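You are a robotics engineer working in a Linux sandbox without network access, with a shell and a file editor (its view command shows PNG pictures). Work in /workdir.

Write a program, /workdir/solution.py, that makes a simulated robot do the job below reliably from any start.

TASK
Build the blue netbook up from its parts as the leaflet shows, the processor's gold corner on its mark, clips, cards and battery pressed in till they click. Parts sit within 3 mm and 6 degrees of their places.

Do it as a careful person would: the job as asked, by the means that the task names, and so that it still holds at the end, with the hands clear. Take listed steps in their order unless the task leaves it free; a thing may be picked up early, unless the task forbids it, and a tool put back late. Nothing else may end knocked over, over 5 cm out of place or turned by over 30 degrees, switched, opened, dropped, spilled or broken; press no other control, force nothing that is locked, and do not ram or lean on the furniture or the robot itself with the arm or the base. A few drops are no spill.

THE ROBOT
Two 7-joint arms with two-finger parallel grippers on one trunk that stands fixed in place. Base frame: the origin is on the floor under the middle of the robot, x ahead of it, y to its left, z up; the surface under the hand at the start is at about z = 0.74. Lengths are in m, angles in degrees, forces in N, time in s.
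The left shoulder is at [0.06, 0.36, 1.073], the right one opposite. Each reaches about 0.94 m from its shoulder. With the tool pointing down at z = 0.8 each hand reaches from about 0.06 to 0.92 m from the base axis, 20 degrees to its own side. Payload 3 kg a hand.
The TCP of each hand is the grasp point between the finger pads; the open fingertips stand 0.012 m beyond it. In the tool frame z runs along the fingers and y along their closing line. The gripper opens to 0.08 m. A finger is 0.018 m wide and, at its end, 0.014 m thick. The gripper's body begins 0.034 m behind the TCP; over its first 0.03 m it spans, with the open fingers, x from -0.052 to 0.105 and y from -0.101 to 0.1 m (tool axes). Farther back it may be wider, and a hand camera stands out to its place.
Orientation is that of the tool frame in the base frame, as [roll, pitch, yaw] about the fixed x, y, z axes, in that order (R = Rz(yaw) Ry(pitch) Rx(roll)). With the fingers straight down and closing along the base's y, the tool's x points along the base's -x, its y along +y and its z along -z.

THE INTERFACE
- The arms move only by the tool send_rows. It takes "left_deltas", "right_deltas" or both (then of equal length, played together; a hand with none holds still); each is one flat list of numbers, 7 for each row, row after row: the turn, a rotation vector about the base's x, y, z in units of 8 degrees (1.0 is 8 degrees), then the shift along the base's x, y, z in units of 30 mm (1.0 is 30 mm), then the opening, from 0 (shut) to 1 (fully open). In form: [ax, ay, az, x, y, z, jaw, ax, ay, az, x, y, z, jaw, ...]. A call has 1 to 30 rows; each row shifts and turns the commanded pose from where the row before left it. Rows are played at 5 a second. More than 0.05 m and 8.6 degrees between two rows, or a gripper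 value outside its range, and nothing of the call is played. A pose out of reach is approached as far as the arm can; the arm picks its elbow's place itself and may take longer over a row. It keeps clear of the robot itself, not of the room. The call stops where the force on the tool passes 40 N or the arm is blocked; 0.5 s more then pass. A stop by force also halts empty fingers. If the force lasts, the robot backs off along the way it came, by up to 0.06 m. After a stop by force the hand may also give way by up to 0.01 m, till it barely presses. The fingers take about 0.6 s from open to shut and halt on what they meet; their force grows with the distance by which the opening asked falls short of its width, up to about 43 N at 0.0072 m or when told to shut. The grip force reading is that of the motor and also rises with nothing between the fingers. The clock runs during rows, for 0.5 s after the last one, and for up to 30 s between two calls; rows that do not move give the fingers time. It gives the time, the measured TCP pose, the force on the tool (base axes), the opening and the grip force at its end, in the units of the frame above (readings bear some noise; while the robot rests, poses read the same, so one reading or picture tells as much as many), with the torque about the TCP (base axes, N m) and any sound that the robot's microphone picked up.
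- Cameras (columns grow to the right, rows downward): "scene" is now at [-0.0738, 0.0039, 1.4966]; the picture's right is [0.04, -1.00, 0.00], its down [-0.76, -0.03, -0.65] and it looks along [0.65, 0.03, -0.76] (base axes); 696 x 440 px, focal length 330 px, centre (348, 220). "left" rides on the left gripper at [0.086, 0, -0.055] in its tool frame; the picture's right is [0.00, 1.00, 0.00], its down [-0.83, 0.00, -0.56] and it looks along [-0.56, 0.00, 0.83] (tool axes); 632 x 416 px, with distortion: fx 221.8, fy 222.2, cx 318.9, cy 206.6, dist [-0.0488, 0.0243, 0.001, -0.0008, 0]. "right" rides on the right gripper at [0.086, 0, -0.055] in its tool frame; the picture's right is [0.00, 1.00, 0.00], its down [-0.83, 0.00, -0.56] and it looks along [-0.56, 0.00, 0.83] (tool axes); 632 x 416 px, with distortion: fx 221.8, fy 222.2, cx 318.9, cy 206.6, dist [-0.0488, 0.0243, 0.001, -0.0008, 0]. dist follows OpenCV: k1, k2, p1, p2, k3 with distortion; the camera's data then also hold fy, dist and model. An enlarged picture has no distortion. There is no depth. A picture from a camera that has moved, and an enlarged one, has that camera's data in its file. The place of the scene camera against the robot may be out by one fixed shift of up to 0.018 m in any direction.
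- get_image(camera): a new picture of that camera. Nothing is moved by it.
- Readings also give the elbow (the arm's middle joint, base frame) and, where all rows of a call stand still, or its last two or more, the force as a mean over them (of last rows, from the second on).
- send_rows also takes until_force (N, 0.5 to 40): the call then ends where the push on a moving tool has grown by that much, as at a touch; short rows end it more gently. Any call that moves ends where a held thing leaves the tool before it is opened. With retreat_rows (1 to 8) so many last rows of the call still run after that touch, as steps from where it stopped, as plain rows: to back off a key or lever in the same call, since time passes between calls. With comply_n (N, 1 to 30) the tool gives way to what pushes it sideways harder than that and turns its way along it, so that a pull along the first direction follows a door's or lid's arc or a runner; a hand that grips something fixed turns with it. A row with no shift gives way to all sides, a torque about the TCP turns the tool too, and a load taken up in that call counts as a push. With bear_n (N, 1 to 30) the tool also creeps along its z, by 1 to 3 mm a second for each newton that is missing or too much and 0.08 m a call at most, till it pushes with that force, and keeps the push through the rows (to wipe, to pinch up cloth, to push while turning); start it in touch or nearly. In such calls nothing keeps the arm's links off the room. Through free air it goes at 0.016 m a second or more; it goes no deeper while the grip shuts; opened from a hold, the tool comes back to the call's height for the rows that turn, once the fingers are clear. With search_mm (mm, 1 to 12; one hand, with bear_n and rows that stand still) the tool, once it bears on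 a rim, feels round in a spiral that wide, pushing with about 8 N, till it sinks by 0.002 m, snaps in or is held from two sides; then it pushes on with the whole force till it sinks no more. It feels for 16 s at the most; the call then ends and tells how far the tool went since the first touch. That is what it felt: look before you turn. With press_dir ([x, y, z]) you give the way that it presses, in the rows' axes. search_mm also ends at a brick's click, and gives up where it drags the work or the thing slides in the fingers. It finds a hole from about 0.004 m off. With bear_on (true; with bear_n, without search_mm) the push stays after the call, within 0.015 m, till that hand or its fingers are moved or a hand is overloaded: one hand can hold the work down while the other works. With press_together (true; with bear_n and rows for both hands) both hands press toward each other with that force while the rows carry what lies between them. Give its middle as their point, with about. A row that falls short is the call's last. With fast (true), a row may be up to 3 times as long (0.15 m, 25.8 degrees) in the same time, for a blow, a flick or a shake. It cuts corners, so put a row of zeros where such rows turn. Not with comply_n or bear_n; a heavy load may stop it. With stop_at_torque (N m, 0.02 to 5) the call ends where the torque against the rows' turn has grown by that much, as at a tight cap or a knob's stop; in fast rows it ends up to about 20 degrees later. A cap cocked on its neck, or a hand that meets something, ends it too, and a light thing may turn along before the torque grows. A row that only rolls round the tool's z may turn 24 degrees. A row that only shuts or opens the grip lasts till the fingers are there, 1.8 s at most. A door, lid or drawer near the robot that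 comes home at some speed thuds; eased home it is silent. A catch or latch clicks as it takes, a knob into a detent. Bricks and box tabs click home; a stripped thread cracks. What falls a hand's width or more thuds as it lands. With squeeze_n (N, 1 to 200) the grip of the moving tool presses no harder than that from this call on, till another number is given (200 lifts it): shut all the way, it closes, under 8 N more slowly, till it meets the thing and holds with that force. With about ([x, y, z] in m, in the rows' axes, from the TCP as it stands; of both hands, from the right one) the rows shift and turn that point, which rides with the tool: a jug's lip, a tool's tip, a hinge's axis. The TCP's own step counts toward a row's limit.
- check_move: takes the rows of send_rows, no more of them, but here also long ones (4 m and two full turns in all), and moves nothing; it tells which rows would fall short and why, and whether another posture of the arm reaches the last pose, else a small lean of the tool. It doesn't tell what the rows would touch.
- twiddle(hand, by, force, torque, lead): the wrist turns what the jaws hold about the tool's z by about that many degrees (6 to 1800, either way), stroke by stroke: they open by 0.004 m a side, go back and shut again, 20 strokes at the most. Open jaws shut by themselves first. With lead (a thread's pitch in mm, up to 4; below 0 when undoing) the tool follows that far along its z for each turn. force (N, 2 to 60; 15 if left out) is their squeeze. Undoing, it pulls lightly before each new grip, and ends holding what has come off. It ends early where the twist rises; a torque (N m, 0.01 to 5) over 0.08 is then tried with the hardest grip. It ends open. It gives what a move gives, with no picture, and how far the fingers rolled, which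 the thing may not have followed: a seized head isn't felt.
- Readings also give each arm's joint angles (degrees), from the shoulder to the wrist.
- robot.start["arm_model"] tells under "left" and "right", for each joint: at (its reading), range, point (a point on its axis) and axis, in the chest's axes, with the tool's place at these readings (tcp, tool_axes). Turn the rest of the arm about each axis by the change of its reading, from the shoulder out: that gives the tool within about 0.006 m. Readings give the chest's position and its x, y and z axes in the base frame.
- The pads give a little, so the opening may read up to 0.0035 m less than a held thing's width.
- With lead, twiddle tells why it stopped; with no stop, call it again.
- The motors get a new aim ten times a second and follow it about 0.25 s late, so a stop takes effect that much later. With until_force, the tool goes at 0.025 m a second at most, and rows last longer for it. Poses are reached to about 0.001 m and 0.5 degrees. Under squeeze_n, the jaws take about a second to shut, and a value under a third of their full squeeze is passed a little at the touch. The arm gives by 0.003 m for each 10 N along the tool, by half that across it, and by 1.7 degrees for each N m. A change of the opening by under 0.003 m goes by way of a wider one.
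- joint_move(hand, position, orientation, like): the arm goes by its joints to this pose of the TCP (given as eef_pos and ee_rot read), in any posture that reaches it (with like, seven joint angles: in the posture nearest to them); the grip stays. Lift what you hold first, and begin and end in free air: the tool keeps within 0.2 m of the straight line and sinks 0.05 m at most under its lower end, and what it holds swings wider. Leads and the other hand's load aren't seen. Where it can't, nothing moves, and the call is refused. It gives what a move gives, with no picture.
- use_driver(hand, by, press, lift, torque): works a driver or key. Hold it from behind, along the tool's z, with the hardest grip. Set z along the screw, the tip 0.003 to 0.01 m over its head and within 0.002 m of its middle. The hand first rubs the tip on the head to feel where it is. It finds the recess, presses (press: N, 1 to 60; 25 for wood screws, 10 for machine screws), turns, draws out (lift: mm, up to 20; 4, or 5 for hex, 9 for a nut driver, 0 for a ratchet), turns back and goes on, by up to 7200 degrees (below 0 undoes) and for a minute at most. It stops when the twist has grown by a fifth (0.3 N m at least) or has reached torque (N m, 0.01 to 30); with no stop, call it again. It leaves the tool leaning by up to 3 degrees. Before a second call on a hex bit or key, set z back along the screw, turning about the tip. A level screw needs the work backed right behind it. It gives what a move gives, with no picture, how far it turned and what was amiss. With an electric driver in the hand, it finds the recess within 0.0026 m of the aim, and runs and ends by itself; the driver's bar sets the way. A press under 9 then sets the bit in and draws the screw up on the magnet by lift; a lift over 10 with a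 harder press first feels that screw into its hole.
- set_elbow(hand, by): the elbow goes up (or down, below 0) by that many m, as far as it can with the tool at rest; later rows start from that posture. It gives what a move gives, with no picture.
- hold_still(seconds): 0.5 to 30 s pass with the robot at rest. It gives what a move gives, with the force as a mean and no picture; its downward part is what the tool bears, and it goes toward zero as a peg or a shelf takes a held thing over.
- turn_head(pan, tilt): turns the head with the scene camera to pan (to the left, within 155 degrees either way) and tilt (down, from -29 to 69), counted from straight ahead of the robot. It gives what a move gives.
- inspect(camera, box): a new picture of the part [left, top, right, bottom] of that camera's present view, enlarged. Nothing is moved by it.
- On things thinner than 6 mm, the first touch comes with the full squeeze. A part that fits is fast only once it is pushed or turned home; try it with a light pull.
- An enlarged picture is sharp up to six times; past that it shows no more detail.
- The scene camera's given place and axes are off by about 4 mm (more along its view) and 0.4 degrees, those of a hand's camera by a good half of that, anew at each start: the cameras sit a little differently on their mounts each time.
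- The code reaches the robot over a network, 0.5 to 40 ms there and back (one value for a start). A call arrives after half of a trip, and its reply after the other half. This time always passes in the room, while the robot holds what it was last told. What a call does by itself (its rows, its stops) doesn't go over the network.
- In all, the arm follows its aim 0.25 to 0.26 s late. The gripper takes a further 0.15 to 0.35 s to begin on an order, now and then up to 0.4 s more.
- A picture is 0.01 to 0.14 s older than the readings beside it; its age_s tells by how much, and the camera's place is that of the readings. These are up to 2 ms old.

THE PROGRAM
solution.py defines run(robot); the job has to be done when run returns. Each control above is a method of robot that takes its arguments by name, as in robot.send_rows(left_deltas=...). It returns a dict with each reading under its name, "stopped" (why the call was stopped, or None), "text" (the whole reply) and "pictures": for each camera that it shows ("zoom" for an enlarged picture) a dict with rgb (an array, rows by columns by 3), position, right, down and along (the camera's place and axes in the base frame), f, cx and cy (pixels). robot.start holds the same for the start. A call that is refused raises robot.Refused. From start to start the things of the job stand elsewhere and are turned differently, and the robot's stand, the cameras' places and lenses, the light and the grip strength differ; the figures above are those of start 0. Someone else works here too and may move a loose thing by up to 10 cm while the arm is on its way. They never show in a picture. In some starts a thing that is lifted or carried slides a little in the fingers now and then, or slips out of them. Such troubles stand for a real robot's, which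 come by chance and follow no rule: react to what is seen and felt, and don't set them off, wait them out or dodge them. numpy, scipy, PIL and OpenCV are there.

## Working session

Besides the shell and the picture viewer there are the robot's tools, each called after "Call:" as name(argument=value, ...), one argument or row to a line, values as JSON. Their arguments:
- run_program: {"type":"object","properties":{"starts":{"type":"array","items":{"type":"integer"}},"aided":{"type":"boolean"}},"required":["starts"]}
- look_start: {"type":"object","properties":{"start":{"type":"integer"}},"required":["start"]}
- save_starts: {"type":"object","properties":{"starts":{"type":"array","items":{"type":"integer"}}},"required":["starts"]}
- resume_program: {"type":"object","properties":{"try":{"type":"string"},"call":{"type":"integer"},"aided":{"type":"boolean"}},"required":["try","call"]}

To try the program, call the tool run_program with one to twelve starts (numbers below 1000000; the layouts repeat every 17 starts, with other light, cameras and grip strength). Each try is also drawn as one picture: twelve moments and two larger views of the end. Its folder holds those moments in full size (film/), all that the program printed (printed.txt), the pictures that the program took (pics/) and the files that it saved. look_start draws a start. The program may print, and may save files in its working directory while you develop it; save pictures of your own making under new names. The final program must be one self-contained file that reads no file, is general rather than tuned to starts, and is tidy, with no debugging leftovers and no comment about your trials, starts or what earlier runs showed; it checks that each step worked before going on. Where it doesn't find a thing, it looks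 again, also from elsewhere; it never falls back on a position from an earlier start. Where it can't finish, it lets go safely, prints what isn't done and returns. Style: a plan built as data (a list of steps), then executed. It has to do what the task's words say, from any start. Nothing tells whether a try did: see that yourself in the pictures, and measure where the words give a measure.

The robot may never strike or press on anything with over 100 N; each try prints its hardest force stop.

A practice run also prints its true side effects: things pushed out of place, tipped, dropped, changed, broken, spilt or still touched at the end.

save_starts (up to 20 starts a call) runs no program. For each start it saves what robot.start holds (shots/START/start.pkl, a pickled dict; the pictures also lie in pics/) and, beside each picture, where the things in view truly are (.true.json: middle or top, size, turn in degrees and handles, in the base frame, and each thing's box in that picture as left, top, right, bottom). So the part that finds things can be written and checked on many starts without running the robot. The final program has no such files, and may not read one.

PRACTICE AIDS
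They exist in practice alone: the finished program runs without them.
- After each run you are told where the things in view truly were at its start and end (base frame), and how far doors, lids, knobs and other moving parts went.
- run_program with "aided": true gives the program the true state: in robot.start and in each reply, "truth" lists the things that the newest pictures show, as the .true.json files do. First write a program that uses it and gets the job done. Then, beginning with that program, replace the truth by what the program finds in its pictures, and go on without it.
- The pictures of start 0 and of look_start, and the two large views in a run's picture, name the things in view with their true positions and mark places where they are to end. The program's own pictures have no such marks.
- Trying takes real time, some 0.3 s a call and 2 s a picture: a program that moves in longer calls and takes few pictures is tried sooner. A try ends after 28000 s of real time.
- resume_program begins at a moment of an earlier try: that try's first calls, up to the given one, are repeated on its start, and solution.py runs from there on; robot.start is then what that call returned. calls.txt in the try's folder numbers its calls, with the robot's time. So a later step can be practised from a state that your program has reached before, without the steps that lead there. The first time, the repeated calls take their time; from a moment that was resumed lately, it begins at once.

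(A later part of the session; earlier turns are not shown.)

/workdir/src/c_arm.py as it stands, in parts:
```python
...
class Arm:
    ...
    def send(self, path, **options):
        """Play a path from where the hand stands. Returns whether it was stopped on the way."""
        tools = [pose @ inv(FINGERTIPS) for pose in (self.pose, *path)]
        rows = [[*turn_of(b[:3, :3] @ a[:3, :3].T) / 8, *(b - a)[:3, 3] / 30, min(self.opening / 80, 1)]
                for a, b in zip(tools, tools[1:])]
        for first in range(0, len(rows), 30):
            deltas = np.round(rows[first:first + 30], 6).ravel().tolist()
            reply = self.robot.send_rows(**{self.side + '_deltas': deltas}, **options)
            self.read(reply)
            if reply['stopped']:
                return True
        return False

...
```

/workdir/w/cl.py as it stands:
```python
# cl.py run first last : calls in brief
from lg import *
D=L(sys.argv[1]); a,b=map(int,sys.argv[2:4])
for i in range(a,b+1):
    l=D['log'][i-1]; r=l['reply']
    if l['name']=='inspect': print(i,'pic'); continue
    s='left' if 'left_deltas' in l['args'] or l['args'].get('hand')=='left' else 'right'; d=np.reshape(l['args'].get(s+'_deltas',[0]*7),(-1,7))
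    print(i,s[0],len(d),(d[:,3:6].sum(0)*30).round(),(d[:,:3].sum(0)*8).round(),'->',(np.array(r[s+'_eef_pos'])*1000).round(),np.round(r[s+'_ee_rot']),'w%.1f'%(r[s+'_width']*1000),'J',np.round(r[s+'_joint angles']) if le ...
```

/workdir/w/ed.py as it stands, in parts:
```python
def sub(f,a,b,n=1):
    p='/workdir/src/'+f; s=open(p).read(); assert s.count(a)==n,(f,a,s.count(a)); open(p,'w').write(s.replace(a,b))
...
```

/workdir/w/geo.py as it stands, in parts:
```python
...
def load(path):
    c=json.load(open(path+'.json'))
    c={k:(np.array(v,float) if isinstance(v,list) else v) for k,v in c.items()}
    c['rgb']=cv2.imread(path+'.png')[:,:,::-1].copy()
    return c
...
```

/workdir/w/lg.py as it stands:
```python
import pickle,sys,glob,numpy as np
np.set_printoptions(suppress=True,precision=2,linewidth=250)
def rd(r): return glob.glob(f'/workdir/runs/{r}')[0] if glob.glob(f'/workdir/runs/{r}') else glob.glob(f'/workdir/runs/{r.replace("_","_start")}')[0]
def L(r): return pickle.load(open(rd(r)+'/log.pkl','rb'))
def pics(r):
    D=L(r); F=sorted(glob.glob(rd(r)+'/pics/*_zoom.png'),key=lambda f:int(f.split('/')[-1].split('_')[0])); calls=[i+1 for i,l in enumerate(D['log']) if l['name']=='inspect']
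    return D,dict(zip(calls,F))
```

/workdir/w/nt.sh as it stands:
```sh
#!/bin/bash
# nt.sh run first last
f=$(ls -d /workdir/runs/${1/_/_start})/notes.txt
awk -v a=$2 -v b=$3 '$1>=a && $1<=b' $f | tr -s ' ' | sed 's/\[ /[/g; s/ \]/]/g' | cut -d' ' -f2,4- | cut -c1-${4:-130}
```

```bash
cd /workdir/w && ./nt.sh 021_27 425 490 200; python3 cl.py 021_27 448 466; echo; ./nt.sh 021_27 640 680 200; python3 cl.py 021_27 650 660
```

```text
431 follow 0.90 [0.12 0.09 0.02]
431 examine memory module right 0.97 [495.34 -85.21 16.76 2.92 -0.07 -6.48] 2.92
431 seat memory module [0.07 -0.13 1.14 2.88 0.08 0.12] True
431 STEP memory module (70, 6, 4)
437 examine memory module right 0.98 [611.74 -392.77 10.82 -0.73 0.47 -86.29] 0.79
437 move right 2.22 (0, 0, 0.3, 0, 30) 8.00 0 1.32
441 three [611.82 -392.8 10.71 -0.66 0.41 -86.3]
441 close 0.76 [-0.08 0.15 -0.01] 11.00
444 grip False -0.80 [-0.98 -0.58 -0.16 -0.1 0.2 0.01] [-0.8 0.3 0.1]
451 in hand 0.85 [-0.04 0.29 -0.12 -0.05 0.13 -0.03]
451 follow 0.87 [0.05 0.41 0.02]
455 in hand 0.79 [-0.11 0.31 -0.02 -0.07 0.22 -0.11]
455 follow 0.84 [-0.17 -0.01 -0.14]
459 lower 1.32 [0.84 -0.13 2.53 0.09 -0.09 -0.01] [-0.2 -0.1 -0.1] ['snap'] 3
460 lower 1.32 [0.87 -0.04 1.52 0.09 -0.09 -0.01] [-0.8 -0.1 1.5] ['snap'] 3
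470 follow 0.92 [0.72 -0.17 0.16]
470 examine memory module right 0.89 [635.32 -100.9 17.18 0.81 -0.13 -6.83] 0.82
470 seat memory module [0.31 0.23 1.59 0.78 -0.1 -0.26] False
474 touch [0.43 0.69 0.51 0.87 0.19 -0.24] [0.5 0.6 -0.6] ['snap'] 4
483 follow 0.91 [0.18 0.33 -0.02]
483 examine memory module right 0.85 [635.37 -100.61 15.67 1.57 -0.05 -6.84] 1.57
483 seat memory module [0.15 0.17 0.08 1.53 0.03 -0.26] True
483 STEP wireless card (101, 35, 20)
489 examine wireless card right 0.91 [668.21 -382.06 10.73 -1.22 0.02 -86.44] 1.10
489 move right 0.70 (0, 0, 0.3, 0, 22) 0.00 0 0.70
448 r 1 [-0.  1. -4.] [ 0.  0. -0.] -> [ 632. -102.  795.] [180.  -8. 173.] w29.2 J    
449 r 1 [0 0 0] [0 0 0] -> [ 632. -102.  795.] [180.  -8. 173.] w29.2 J    
450 pic
451 pic
452 r 4 [  0.   1. -19.] [-0. -0.  0.] -> [ 633. -100.  776.] [-180.   -8.  173.] w29.2 J    
453 r 1 [0 0 0] [0 0 0] -> [ 633. -100.  776.] [-180.   -8.  173.] w29.2 J    
454 pic
455 pic
456 r 1 [-1. -1. -0.] [0. 0. 0.] -> [ 632. -101.  776.] [180.  -8. 173.] w29.2 J    
457 r 1 [ 0. -1.  0.] [0. 0. 0.] -> [ 632. -102.  776.] [180.  -8. 173.] w29.2 J    
458 r 1 [1. 1. 0.] [0. 0. 0.] -> [ 633. -101.  776.] [180.  -8. 173.] w29.2 J    
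459 r 5 [ 0.  0. -5.] [0. 0. 0.] -> [ 634. -102.  772.] [180.  -8. 173.] w29.2 J    
460 r 1 [ 0.  0. -1.] [0. 0. 0.] -> [ 634. -101.  771.] [180.  -8. 173.] w29.2 J    
461 r 1 [0. 0. 0.] [0. 0. 0.] -> [ 634. -102.  770.] [180.  -8. 173.] w33.2 J  stopped in row 1 (right hand): the force on the tool passed its limit   
462 r 5 [ 0.  0. 35.] [0. 0. 0.] -> [ 633. -102.  806.] [180.  -8. 173.] w33.2 J    
463 r 8 [ 5. -7. 55.] [ -5.  -7. -55.] -> [ 638. -109.  861.] [-180.    0.  118.] w33.2 J    
464 r 1 [0 0 0] [0 0 0] -> [ 638. -109.  861.] [-180.    0.  118.] w33.2 J    
465 pic
466 pic

640 in hand 0.84 [0.03 0.09 0.72 0.07 0.36 0.]
640 follow 0.79 [0.12 -0.02 0.16]
644 in hand 0.84 [0.03 0.1 0.73 0. -0.36 0.]
644 follow 0.75 [-0.34 0.01 -0.03]
647 lower 1.40 [-0.32 0.27 2.9 0.24 -0.17 0.1] [0.8 -0.2 -0.2] ['snap'] 6
648 lower 1.40 [-0.32 0.27 2.9 0.24 -0.17 0.1] [-0.7 0.3 0.3] ['snap'] 6
652 in hand 0.87 [0.7 0.13 0.22 0.01 -0.88 -0.]
652 follow 0.78 [-0.11 -0.06 -0.06]
654 lower 1.40 [-0.08 0.09 2.69 0.05 0.01 0.15] [0.3 -0.4 -0.3] ['snap'] 6
655 lower 1.40 [-0.13 0.22 2.59 0.05 0.01 0.15] [0. 0.1 2.8] ['snap'] 6
666 follow 0.84 [-0.12 -0.05 -0.09]
666 examine clock cell right 0.96 [467.78 -43.91 17.93 2.07 0.65 -81.55] 1.99
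666 seat clock cell [0.54 -0.23 -0.09 1.05 1.65 0.] True
666 STEP USB board (-103, 64, 17)
672 examine USB board right 0.82 [726.46 -396.48 11.15 -0.07 -0.12 -86.32] 0.12
672 move right 2.50 (-3.5, 0, 3.7, 90, 15.2) 15.00 0 0
675 three [726.43 -396.41 10.99 -0.01 -0.21 -86.38]
675 close 0.73 [-0.04 -0.08 0.03] 11.00
678 grip False -0.80 [-0.56 0.26 -0.47 -0.01 0. 0.05] [0.8 0.1 -0.6]
650 r 1 [0 0 0] [0 0 0] -> [469. -44. 776.] [-180.   -0.   24.] w18.8 J    
651 pic
652 pic
653 r 1 [-0.  0.  1.] [ 0. -0.  0.] -> [469. -43. 777.] [-180.   -1.   24.] w18.8 J    
654 r 5 [ 0.  0. -5.] [0. 0. 0.] -> [469. -43. 773.] [-180.   -1.   24.] w18.8 J    
655 r 1 [ 0.  0. -1.] [0. 0. 0.] -> [469. -43. 773.] [-180.   -1.   24.] w18.8 J    
656 r 1 [0. 0. 0.] [0. 0. 0.] -> [469. -43. 772.] [180.  -1.  24.] w24.7 J    
657 r 5 [ 0.  0. 35.] [0. 0. 0.] -> [468. -42. 776.] [180.  -1.  24.] w22.8 J  stopped in row 3 (right hand): the held thing left the tool; the comma  
658 r 1 [ 0.  0. 22.] [0. 0. 0.] -> [468. -41. 797.] [180.  -1.  24.] w22.8 J    
659 r 7 [-15.   6.  49.] [  0.   1. -51.] -> [452. -36. 845.] [-180.   -0.  -27.] w22.8 J    
660 r 1 [0 0 0] [0 0 0] -> [452. -36. 845.] [180.  -0. -27.] w22.8 J    
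```

```bash
cd /workdir/w && ./nt.sh 021_20 60 160 200; python3 cl.py 021_20 82 104; echo; ./nt.sh 021_23 790 840 200; python3 cl.py 021_23 800 837
```

```text
66 tuned right 0.35 [-0.1 1.79 -0.61 -0.08 -0.08 0.16] [538.83 35.06 740. -0. 0. 159.23]
72 seen clip 1.93 [434. -230. 740. 0. 0. -0.]
72 seen clip 1.92 [850. -186. 740. 0. -0. 0.]
72 seen clock cell 1.89 [691. -203. 752. 0. 0. 0.]
72 seen wireless card 1.81 [635. -244. 751. -0. 0. -89.]
72 seen heat sink 1.77 [519. 288. 753. -0. -0. -106.]
72 seen fan 1.77 [734. 390. 740. -0. -0. 95.]
72 seen memory module 1.76 [577. -158. 751. -0. 0. -88.]
72 seen USB board 1.74 [692. -261. 751. 0. -0. -89.]
72 seen main board 1.73 [766. -89. 748. 2. 2. -101.]
72 seen memory module 1.71 [579. -252. 751. 0. -0. -89.]
72 seen battery 1.68 [811. 294. 740. -0. 0. -92.]
72 seen fan 1.64 [736. 236. 740. -0. 0. -70.]
72 seen speaker 1.64 [827. -343. 740. -0. -0. 93.]
72 seen storage card 1.61 [633. -154. 751. 0. 0. -88.]
72 seen speaker 1.60 [815. -270. 740. 0. -0. 42.]
72 seen processor 1.56 [690. -145. 751. 0. 0. -88.]
78 examine main board right 0.90 [766.9 -88.47 8.21 2.26 1.77 -100.67] 2.51
78 move right 0.10 (0, 0, 7.4, 90, 55.6) 0.00 0 0
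81 three [766.96 -88.44 8.13 1.99 2.24 -100.63]
81 close 0.78 [-0.05 0.07 0.] 8.14
87 grip True -1.50 [0.31 0.35 -0.1 -0. -0.3 0.03] [-0.7 -0.2 2.7]
88 SETBACK the main board slipped out of the fingers
90 SETBACK the hand met something on its way
96 seek main board 1.44 [764. -87. 748. 2. 2. -100.]
102 examine main board right 0.86 [764.42 -87.27 8.25 2.08 2.16 -100.09] 2.63
102 move right 0.06 (0, 0, 7.4, 90, 55.6) 0.00 0 0
105 three [764.49 -87.34 8.16 1.84 2.42 -100.1]
105 close 0.78 [0.11 0.08 -0.03] 8.15
110 grip False -1.10 [1.22 0.12 -0.14 -0.1 -0.2 -0.08] [0.7 0.2 0.1]
117 in hand 0.82 [-0.2 0.02 0.27 -0.01 -0.23 0.13]
117 follow 0.90 [-0.13 0.25 -0.01]
121 in hand 0.82 [-0.26 0.01 0.29 -0.01 -0.3 0.16]
121 follow 0.96 [0.12 -0.75 -0.03]
124 lower 0 [0.29 -0.65 5.13 -0.11 -0.1 -0.04] [0.4 -0.2 -0.9] [] 0
125 lower 0 [0.45 -0.8 5.13 -0.11 -0.1 -0.04] [-0.5 0.6 0.] [] 0
129 in hand 0.82 [-0.41 0.01 0.34 0.01 0.09 0.18]
129 follow 0.97 [-0.48 0.42 -0.01]
133 lower 0 [-0.51 -1.14 6.28 -0.09 0.18 -0.1] [-0.2 0.5 -0.6] [] 0
134 lower 0 [0.29 -0.18 4.58 -0.09 0.18 -0.] [-1.3 -0.6 -1.5] [] 0
135 lower 0 [-0.32 -1.18 0.38 -0.19 0.18 -0.] [-2.3 0.4 3.9] [] 0
145 follow 0.89 [-1.12 -0.16 -0.03]
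145 examine main board right 0.86 [543.77 44.01 11.72 -0.31 -1.06 159.06] 0.78
145 seat main board [0.19 0.19 0.12 -0.78 0.08 -0.09] True
145 STEP processor (0, 0, 3.6)
151 examine processor right 0.94 [689.99 -144.53 10.59 0.32 0.75 -88.55] 0.74
151 move right 0.60 (0, 0, 1.2, 0, 30) 0.00 0 0.60
155 three [690.03 -144.49 10.65 0.41 0.55 -88.58]
155 close 0.87 [-0.11 0.2 -0.01] 11.00
82 r 3 [ -1.   1. -21.] [ 0.  0. -0.] -> [765. -89. 777.] [-177.    0.  -11.] w63.6 J    
83 r 1 [2. 0. 0.] [0. 0. 0.] -> [767. -88. 777.] [-177.    0.  -11.] w63.6 J    
84 r 1 [ 0. -1.  0.] [0. 0. 0.] -> [768. -89. 776.] [-177.    1.  -11.] w63.6 J    
85 r 1 [-1.  0.  0.] [0. 0. 0.] -> [767. -89. 777.] [-177.    1.  -11.] w63.6 J    
86 r 9 [ 0.  0. -9.] [0. 0. 0.] -> [766. -90. 767.] [-177.    1.  -11.] w63.5 J  stopped in row 9 (right hand): the force on the tool changed by as muc  
87 r 1 [0. 0. 0.] [0. 0. 0.] -> [767. -90. 768.] [-177.    1.  -11.] w54.1 J    
88 r 3 [ 0.  0. 15.] [0. 0. 0.] -> [767. -90. 783.] [-177.    1.  -11.] w38.2 J    
89 r 1 [ 0.  0. 14.] [0. 0. 0.] -> [766. -89. 784.] [-177.    1.  -11.] w18.2 J  stopped in row 1 (right hand): the held thing left the tool; the comma  
90 r 5 [-60.   0.  30.] [0. 0. 0.] -> [707. -91. 811.] [-177.    0.  -11.] w0.1 J    
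91 r 5 [ 64.  -2. 197.] [ -3.   1. -33.] -> [ 770.  -90. 1009.] [-180.    0.  -44.] w0.1 J    
92 r 1 [0 0 0] [0 0 0] -> [ 770.  -90. 1009.] [-180.    0.  -44.] w0.1 J    
93 pic
94 r 15 [-8. -1. -1.] [  -0.    0. -110.] -> [ 763.  -93. 1010.] [ 180.    0. -154.] w0.1 J    
95 r 1 [0 0 0] [0 0 0] -> [ 763.  -92. 1010.] [ 180.    0. -154.] w0.1 J    
96 pic
97 r 8 [ -14.   13. -101.] [ -0.   0. -55.] -> [749. -79. 910.] [-180.   -0.  151.] w0.1 J    
98 r 1 [0 0 0] [0 0 0] -> [749. -79. 910.] [-180.   -0.  151.] w0.1 J    
99 pic
100 r 15 [ 12. -26.  -1.] [  0.  -0. 110.] -> [ 761. -104.  909.] [180.  -0. -99.] w0.1 J    
101 r 1 [0 0 0] [0 0 0] -> [ 761. -104.  909.] [180.  -0. -99.] w0.1 J    
102 pic
103 r 12 [   3.   16. -111.] [ 3. -2. 89.] -> [765. -88. 797.] [-178.    0.  -10.] w63.3 J    
104 r 1 [0 0 0] [0 0 0] -> [765. -87. 798.] [-178.    0.  -10.] w63.3 J    

792 three [730.89 246.01 0.33 -1.04 1.22 -97.06]
792 close 0.75 [0.95 -0.14 -0.06] -0.00
796 grip False -0.80 [-0.36 -0.27 -0.12 -0.27 -0. 0.12] [-1.4 0.1 0.7]
803 in hand 0.88 [-0. -0.51 -0.45 -0.07 -0.42 0.41]
803 follow 0.89 [-0.36 -0.29 0.12]
807 in hand 0.82 [-0.13 -0.51 -0.44 0.09 -0.51 0.38]
807 follow 0.96 [0.63 0.01 0.12]
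811 lower 0.26 [0.88 -0.2 2.5 0.22 0.09 -0.09] [1.2 -0.8 -1.8] ['snap'] 6
812 lower 0.26 [0.22 -0.08 -0.4 -0.15 -0.31 0.01] [-0.9 1.1 0.7] ['snap'] 7
822 follow 0.90 [-1.58 2.39 -0.48]
822 examine battery left 0.74 [550.57 1.17 10.48 1.82 0.27 0.93] 1.84
822 seat battery [-0.01 -0.78 0.5 1.77 0.25 -0.05] False
826 touch [0.34 0.89 1.43 -1.56 0.78 -0.27] [0.4 0.1 0.8] ['snap'] 9
835 follow 0.97 [-0.06 0.24 -0.08]
835 examine battery left 0.70 [550.01 1.13 11.02 -0.21 0.43 0.83] 0.47
835 seat battery [-0.39 -0.68 1.04 -0.25 0.43 -0.07] True
800 l 4 [  0.  -0. -61.] [-0. -0.  0.] -> [530.  -1. 794.] [ 180.   15. -178.] w41.2 J    
801 r 1 [0 0 0] [0 0 0] -> [ 330. -500. 1002.] [ 180.    0. -180.] w32.0 J    
802 pic
803 pic
804 l 4 [ -1.  -0. -16.] [ 0.  0. -1.] -> [529.  -1. 778.] [ 180.   15. -179.] w41.2 J    
805 r 1 [0 0 0] [0 0 0] -> [ 330. -500. 1002.] [ 180.    0. -180.] w32.0 J    
806 pic
807 pic
808 l 1 [1. 0. 0.] [0. 0. 0.] -> [529.  -1. 778.] [ 180.   14. -179.] w41.2 J    
809 l 1 [1. 0. 0.] [0. 0. 0.] -> [530.  -1. 778.] [ 180.   14. -179.] w41.2 J    
810 l 1 [-1.  0.  0.] [0. 0. 0.] -> [529.  -1. 777.] [ 180.   14. -179.] w41.2 J    
811 l 11 [  0.   0. -11.] [0. 0. 0.] -> [530.  -1. 772.] [ 180.   14. -179.] w41.2 J  stopped in row 9 (left hand): the force on the tool changed by as much  
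812 l 5 [ 0.  0. -5.] [0. 0. 0.] -> [530.  -1. 769.] [-180.   15. -179.] w41.2 J  stopped in row 5 (left hand): the force on the tool changed by as much snap 
813 l 1 [0. 0. 0.] [0. 0. 0.] -> [529.  -1. 769.] [ 180.   14. -179.] w49.4 J   pop 
814 l 5 [ 0.  0. 35.] [0. 0. 0.] -> [529.  -1. 803.] [ 180.   14. -179.] w44.5 J    
815 l 8 [21. 10. 82.] [  6.  14. -53.] -> [550.   9. 886.] [-180.    0.  128.] w44.5 J    
816 r 1 [0 0 0] [0 0 0] -> [ 330. -500. 1002.] [ 180.    0. -180.] w32.0 J    
817 pic
818 pic
819 l 15 [-1. -9. -1.] [  0.   0. 110.] -> [550.  -1. 885.] [-180.   -0. -123.] w44.5 J    
820 r 1 [0 0 0] [0 0 0] -> [ 330. -500. 1002.] [ 180.    0. -180.] w32.0 J    
821 pic
822 pic
823 l 28 [  0.   1. -88.] [   1.    3. -206.] -> [550.   0. 798.] [-178.   -1.   31.] w0.0 J    
824 l 1 [  1.   0. -17.] [-0.  0. -0.] -> [551.  -1. 780.] [-178.   -1.   31.] w0.0 J    
825 l 1 [0. 1. 0.] [0. 0. 0.] -> [550.   1. 780.] [-178.   -1.   31.] w0.0 J    
826 l 12 [  0.   0. -12.] [0. 0. 0.] -> [551.   0. 774.] [-178.   -1.   31.] w0.0 J  stopped in row 9 (left hand): the force on the tool changed by as much snap 
827 l 3 [ 0.  0. 30.] [0. 0. 0.] -> [550.   1. 803.] [-178.   -1.   31.] w0.0 J    
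828 l 2 [ 5.  7. 83.] [-2. -0. -2.] -> [557.   8. 888.] [180.   0.  29.] w0.0 J    
829 r 1 [0 0 0] [0 0 0] -> [ 330. -500. 1002.] [ 180.    0. -180.] w32.0 J    
830 pic
831 pic
832 l 15 [-9.  2. -1.] [  1.   0. 110.] -> [547.   9. 885.] [-180.   -0.  139.] w0.0 J    
833 r 1 [0 0 0] [0 0 0] -> [ 330. -500. 1002.] [ 180.    0. -180.] w32.0 J    
834 pic
835 pic
836 l 6 [-27. 251.  57.] [ 0. -0. 41.] -> [520. 261. 943.] [-180.   -0. -180.] w0.0 J    
837 l 1 [0 0 0] [0 0 0] -> [ 330.  500. 1002.] [180.  -0. 180.] w0.0 J    
```

```bash
cd /workdir/w && python3 - <<'E'
from lg import *
import re,os
n=0
for r in sorted(glob.glob('/workdir/runs/0[12]*')):
    if not os.path.exists(r+'/log.pkl'): continue
    D=pickle.load(open(r+'/log.pkl','rb')); D=D['log'] if isinstance(D,dict) else D
    for i,l in enumerate(D):
        try: s=l['reply'].get('stopped') or ''
        except Exception: break
        if 'passed its limit' in s or 'blocked' in s: print(r[-12:],i,s[:100])
        if 'left the tool' in s:
            sd='left' if 'left_deltas' in l['args'] else 'right'
            print('   L',r[-12:],i,'w %.1f -> %.1f'%(D[i-1]['reply'].get(sd+'_width',0)*1000,l['reply'][sd+'_width']*1000))
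D=L('021_27')['log']
for i in range(458,463): print(D[i]['args'].keys(), D[i]['reply']['right_contact_force'],D[i]['reply']['right_moment'],D[i]['reply']['right_eef_pos'],D[i]['reply']['right_width'],D[i]['reply']['right_grip_force'],D[i]['reply']['time_s'])
print(D[460]['reply']['text'][:900])
E
for k in 017 018 019; do echo == $k; head -c 1500 ../runs/${k}_start4/printed.txt; done
```

```text
   L /010_start12 444 w 23.2 -> 0.1
   L /012_start14 178 w 9.2 -> 0.0
   L /012_start14 657 w 29.0 -> 20.2
s/014_start8 182 stopped in row 9 (left hand): the force on the tool passed its limit at 48 N (the readings are from 
s/014_start8 211 stopped in row 16 (left hand): the force on the tool passed its limit at 40 N (the readings are from
s/014_start8 215 stopped in row 3 (left hand): the force on the tool passed its limit at 40 N (the readings are from 
s/014_start8 217 stopped in row 1 (left hand): the force on the tool passed its limit at 47 N (the readings are from 
s/014_start8 219 stopped in row 1 (left hand): the force on the tool passed its limit at 47 N (the readings are from 
s/014_start8 220 stopped in row 1 (left hand): the force on the tool passed its limit at 43 N (the readings are from 
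s/014_start8 222 stopped in row 1 (left hand): the force on the tool passed its limit at 44 N (the readings are from 
s/014_start8 223 stopped in row 1 (left hand): the force on the tool passed its limit at 40 N (the readings are from 
s/014_start8 225 stopped in row 1 (left hand): the force on the tool passed its limit at 45 N (the readings are from 
s/014_start8 227 stopped in row 1 (left hand): the force on the tool passed its limit at 42 N (the readings are from 
s/014_start8 229 stopped in row 1 (left hand): the force on the tool passed its limit at 46 N (the readings are from 
   L s/016_start1 209 w 51.4 -> 29.0
   L /016_start16 294 w 8.8 -> 0.1
   L /016_start16 738 w 21.2 -> 0.1
   L s/016_start4 131 w 29.1 -> 0.0
   L /020_start12 527 w 21.1 -> 0.1
   L /020_start12 725 w 14.7 -> 0.1
   L s/020_start2 760 w 24.5 -> 21.5
   L s/020_start5 656 w 25.2 -> 0.0
   L /021_start20 88 w 38.2 -> 18.2
   L /021_start20 291 w 9.2 -> 0.3
   L /021_start20 313 w 9.5 -> 0.0
   L /021_start24 256 w 9.2 -> 0.0
/021_start27 460 stopped in row 1 (right hand): the force on the tool passed its limit at 40 N (the readings are from
   L /021_start27 656 w 24.7 -> 22.8
   L /021_start30 687 w 18.8 -> 0.0
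   L /021_start30 819 w 0.0 -> 0.0
dict_keys(['right_deltas', 'until_force']) [-0.2, -0.1, -0.1] [-0.01, -0.01, 0.02] [0.6337, -0.1015, 0.7717] 0.0292 16.7 661.5
dict_keys(['right_deltas', 'until_force']) [-0.8, -0.1, 1.5] [-0.01, 0.03, 0.02] [0.6336, -0.1014, 0.7707] 0.0292 17.3 662.2
dict_keys(['right_deltas']) [0.3, -0.3, -0.5] [0.01, -0.01, -0.02] [0.6337, -0.1018, 0.7705] 0.0332 0.2 663.2
dict_keys(['right_deltas']) [0.2, 0.5, -0.4] [-0.01, -0.01, -0.01] [0.6332, -0.1018, 0.8058] 0.0332 0.0 664.8
dict_keys(['right_deltas']) [-0.6, -0.2, -0.2] [0.02, -0.02, -0.03] [0.6384, -0.1091, 0.8608] 0.0332 0.1 666.9
time_s: 663.2
left_eef_pos: [0.3302, 0.4998, 1.002]
left_ee_rot: [-179.8, 0.0, 180.0]
left_contact_force: [-0.5, 0.6, 0.0]
left_mean force: [-0.17, 0.06, -0.15]
left_moment: [-0.03, -0.02, 0.02]
left_width: 0.0132
left_grip_force: 0.1
left_joint angles: [-26.6, -40.7, -0.9, 166.4, -0.5, 54.3, -27.0]
left_elbow: [-0.0677, 0.2969, 1.3685]
right_eef_pos: [0.6337, -0.1018, 0.7705]
right_ee_rot: [179.6, -7.9, 173.4]
right_contact_force: [0.3, -0.3, -0.5]
right_mean force: [-0.46, -0.57, 3.13]
right_moment: [0.01, -0.01, -0.02]
right_width: 0.0332
right_grip_force: 0.2
right_joint angles: [25.2, 42.6, -1.8, 101.6, 8.2, 42.7, 24.1]
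right_elbow: [0.3101, -0.2462, 1.2492]
right joints allow a turn about the tool's z of: [120.0, -270.0]
chest position: [0.0002, -0.0001, 1.0731]
chest axes: [[1.0, 0.0, -0.0001], [0.0, 1.0, 0.0], [0.0001, 0.0, 1.0]]
head pan, tilt: [-8.6, 47.1]
stops so far: 1, the 
== 017
3.6 20 54.3 1.50:3.8 0.00:0.0 0.00:0.0 0.00:0.0 0.00:0.0 0.00:0.0 0.00:0.0 0.00:0.0 0.00:0.0 0.00:0.0
3.6 20 54.3 1.30:4.0 0.00:0.0 0.00:0.0 0.00:0.0 0.00:0.0 0.00:0.0 0.00:0.0 0.00:0.0 0.00:0.0 0.00:0.0
5 20 54.4 1.50:4.9 0.00:0.0 0.00:0.0 0.00:0.0 0.00:0.0 0.00:0.0 0.00:0.0 0.00:0.0 0.00:0.0 0.00:0.0
5 20 54.2 1.30:5.0 0.00:0.0 0.00:0.0 0.00:0.0 0.00:0.0 0.00:0.0 0.00:0.0 0.00:0.0 0.00:0.0 0.00:0.0
7 20 54.4 1.20:6.8 0.00:0.0 0.00:0.0 0.00:0.0 0.00:0.0 0.00:0.0 0.00:0.0 0.00:0.0 0.00:0.0 0.00:0.0
7 20 54.5 1.30:6.7 0.00:0.0 0.00:0.0 0.00:0.0 0.00:0.0 0.00:0.0 0.00:0.0 0.00:0.0 0.00:0.0 0.00:0.0
3.6 5 55.1 1.50:5.5 0.00:0.0 0.00:0.0 0.00:0.0 0.00:0.0 0.00:0.0 0.00:0.0 0.00:0.0 0.00:0.0 0.00:0.0
5 5 55.0 1.50:7.1 0.00:0.0 0.00:0.0 0.00:0.0 0.00:0.0 0.00:0.0 0.00:0.0 0.00:0.0 0.00:0.0 0.00:0.0
3.6 200 54.3 1.20:4.1 0.00:0.0 0.00:0.0 0.00:0.0 0.00:0.0 0.00:0.0 0.00:0.0 0.00:0.0 0.00:0.0 0.00:0.0
7 200 54.4 1.20:6.9 0.00:0.0 0.00:0.0 0.00:0.0 0.00:0.0 0.00:0.0 0.00:0.0 0.00:0.0 0.00:0.0 0.00:0.0
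== 018
3.6 20 54.6 1.40:4.0 1.40:3.8 1.50:3.3 1.20:3.5 1.40:3.6 1.40:3.1 1.50:3.5 1.10:3.9 1.70:5.0
6 20 54.4 1.20:6.2 1.20:6.0 1.20:6.2 1.20:5.9 1.80:5.6 1.50:5.9 0.90:6.1 1.10:6.1 1.80:6.1
10 20 54.3 1.20:10.0 1.20:10.4 1.20:9.9 1.20:10.1 1.40:9.7 1.40:10.0 1.40:10.1 1.10:10.1 1.10:10.4
3.6 200 54.0 1.20:3.2 1.30:3.2 1.20:3.8 1.20:3.8 1.40:3.7 1.40:3.3 1.40:3.8 1.10:4.0 1.10:3.3
free +5 1.20:4.9 1.30:5.0 1.20:5.1 1.20:5.6 0.90:5.1 1.40:5.1 1.40:5.0 1.20:4.9 1.10:4.9
== 019
3.6 20 54.6 1.50:4.0/4.0 1.30:3.7/3.7 1.40:5.3/8.0 1.40:5.6/3.7 1.20:3.8/3.8 1.30:3.8/3.8 1.40:3.9/3.9 1.40:3.3/3.3 1.40:3.9/3.9 1.40:3.8/3.8
5 20 54.4 1.30:4.8/4.8 1.20:4.8/4.8 1.20:5.0/5.0 1.20:4.5/4.5 1.50:5.1/5.1 1.20:5.4/5.4 1.50:5.3/5.3 1.40:4.9/4.9 1.40:4.7/4.7 1.40:4.9/4.9
7 20 54.4 1.20:7.1/7.1 1.20:6.9/6.9 1.20:7.3/7.3 1.20:9.1/7.2 1.20:7.1/7.1 1.20:7.2/7.2 1.40:9.0/7.3 1.40:6.7/6.7 1.40:9.0/6.9 1.50:8.9/6.8
```

```bash
cd /workdir && cat w/ed.py && python3 - <<'E'
import sys; sys.path.insert(0,'w')
from ed import *
sub('c_arm', '''        """Play a path from where the hand stands. Returns whether it was stopped on the way."""''',
 '''        """Play a path from where the hand stands. Returns whether something in its way stopped it."""''') if False else None
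E
awk 'length>120 {print FILENAME": "FNR": "length}' src/[a-y]_*.py; grep -n "note(\|six(" src/[a-y]_*.py | cut -c1-90
```

```text
def sub(f,a,b,n=1):
    p='/workdir/src/'+f; s=open(p).read(); assert s.count(a)==n,(f,a,s.count(a)); open(p,'w').write(s.replace(a,b))
def between(f,a,b,new):
    p='/workdir/src/'+f; s=open(p).read(); i=s.index(a); j=s.index(b,i) if b else len(s); open(p,'w').write(s[:i]+new+s[j:])
src/b_vision.py: 147: 122
src/b_vision.py: 178: 122
src/e_bench.py: 225: 121
src/g_build.py: 65: 121
src/g_build.py: 169: 130
src/e_bench.py:207:        note('tuned', arm.side, miss, six(arm.mount), six(chassis.pose)
src/e_bench.py:237:                note('  seen', thing.name, thing.merit, six(thing.pose)
src/e_bench.py:261:            note('  seek', thing.name, found.merit, six(found.pose).rou
src/e_bench.py:291:        note('  follow', share, six(inv(before) @ base.pose)[[0, 1, 5]]
src/e_bench.py:314:            note(' examine', thing.name, arm.side, share, six(pose) - [
src/g_build.py:29:        note(' three', six(thing.pose) - [0, 0, TABLE, 0, 0, 0])
src/g_build.py:35:        note(' close', share, six(inv(before) @ thing.pose)[[0, 1, 5]], 
src/g_build.py:47:        note(' grip', touched, arm.width - width, six(inv(grasp) @ arm.p
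src/g_build.py:65:        note('  in hand', share, six(inv(levelled(arm.pose)) @ pose @ in
src/g_build.py:95:                note('  lower', drop, six(inv(goal(0)) @ arm.pose), arm.
src/g_build.py:120:        note(' touch', six(inv(goal @ hold.hand) @ arm.pose), arm.force
src/g_build.py:126:            note(' slid', six(inv(goal @ hold.hand) @ arm.pose), arm.fo
src/g_build.py:130:                note(' press', six(inv(goal @ hold.hand) @ arm.pose), a
src/g_build.py:136:        note(' relay', thing.name, move.pick.arm.side, move.cost, move.
src/g_build.py:146:            note(' drag', slide[0].arm.side, tilt_of(slide[0].hand), (s
src/g_build.py:169:            note(' move', move.pick.arm.side, move.cost, move.pick.grip
src/g_build.py:203:            note(' seat', step.part, six(miss), done)
src/g_build.py:223:            note('SETBACK', setback)
src/g_build.py:229:        note('STEP', step.part, step.seat)
```

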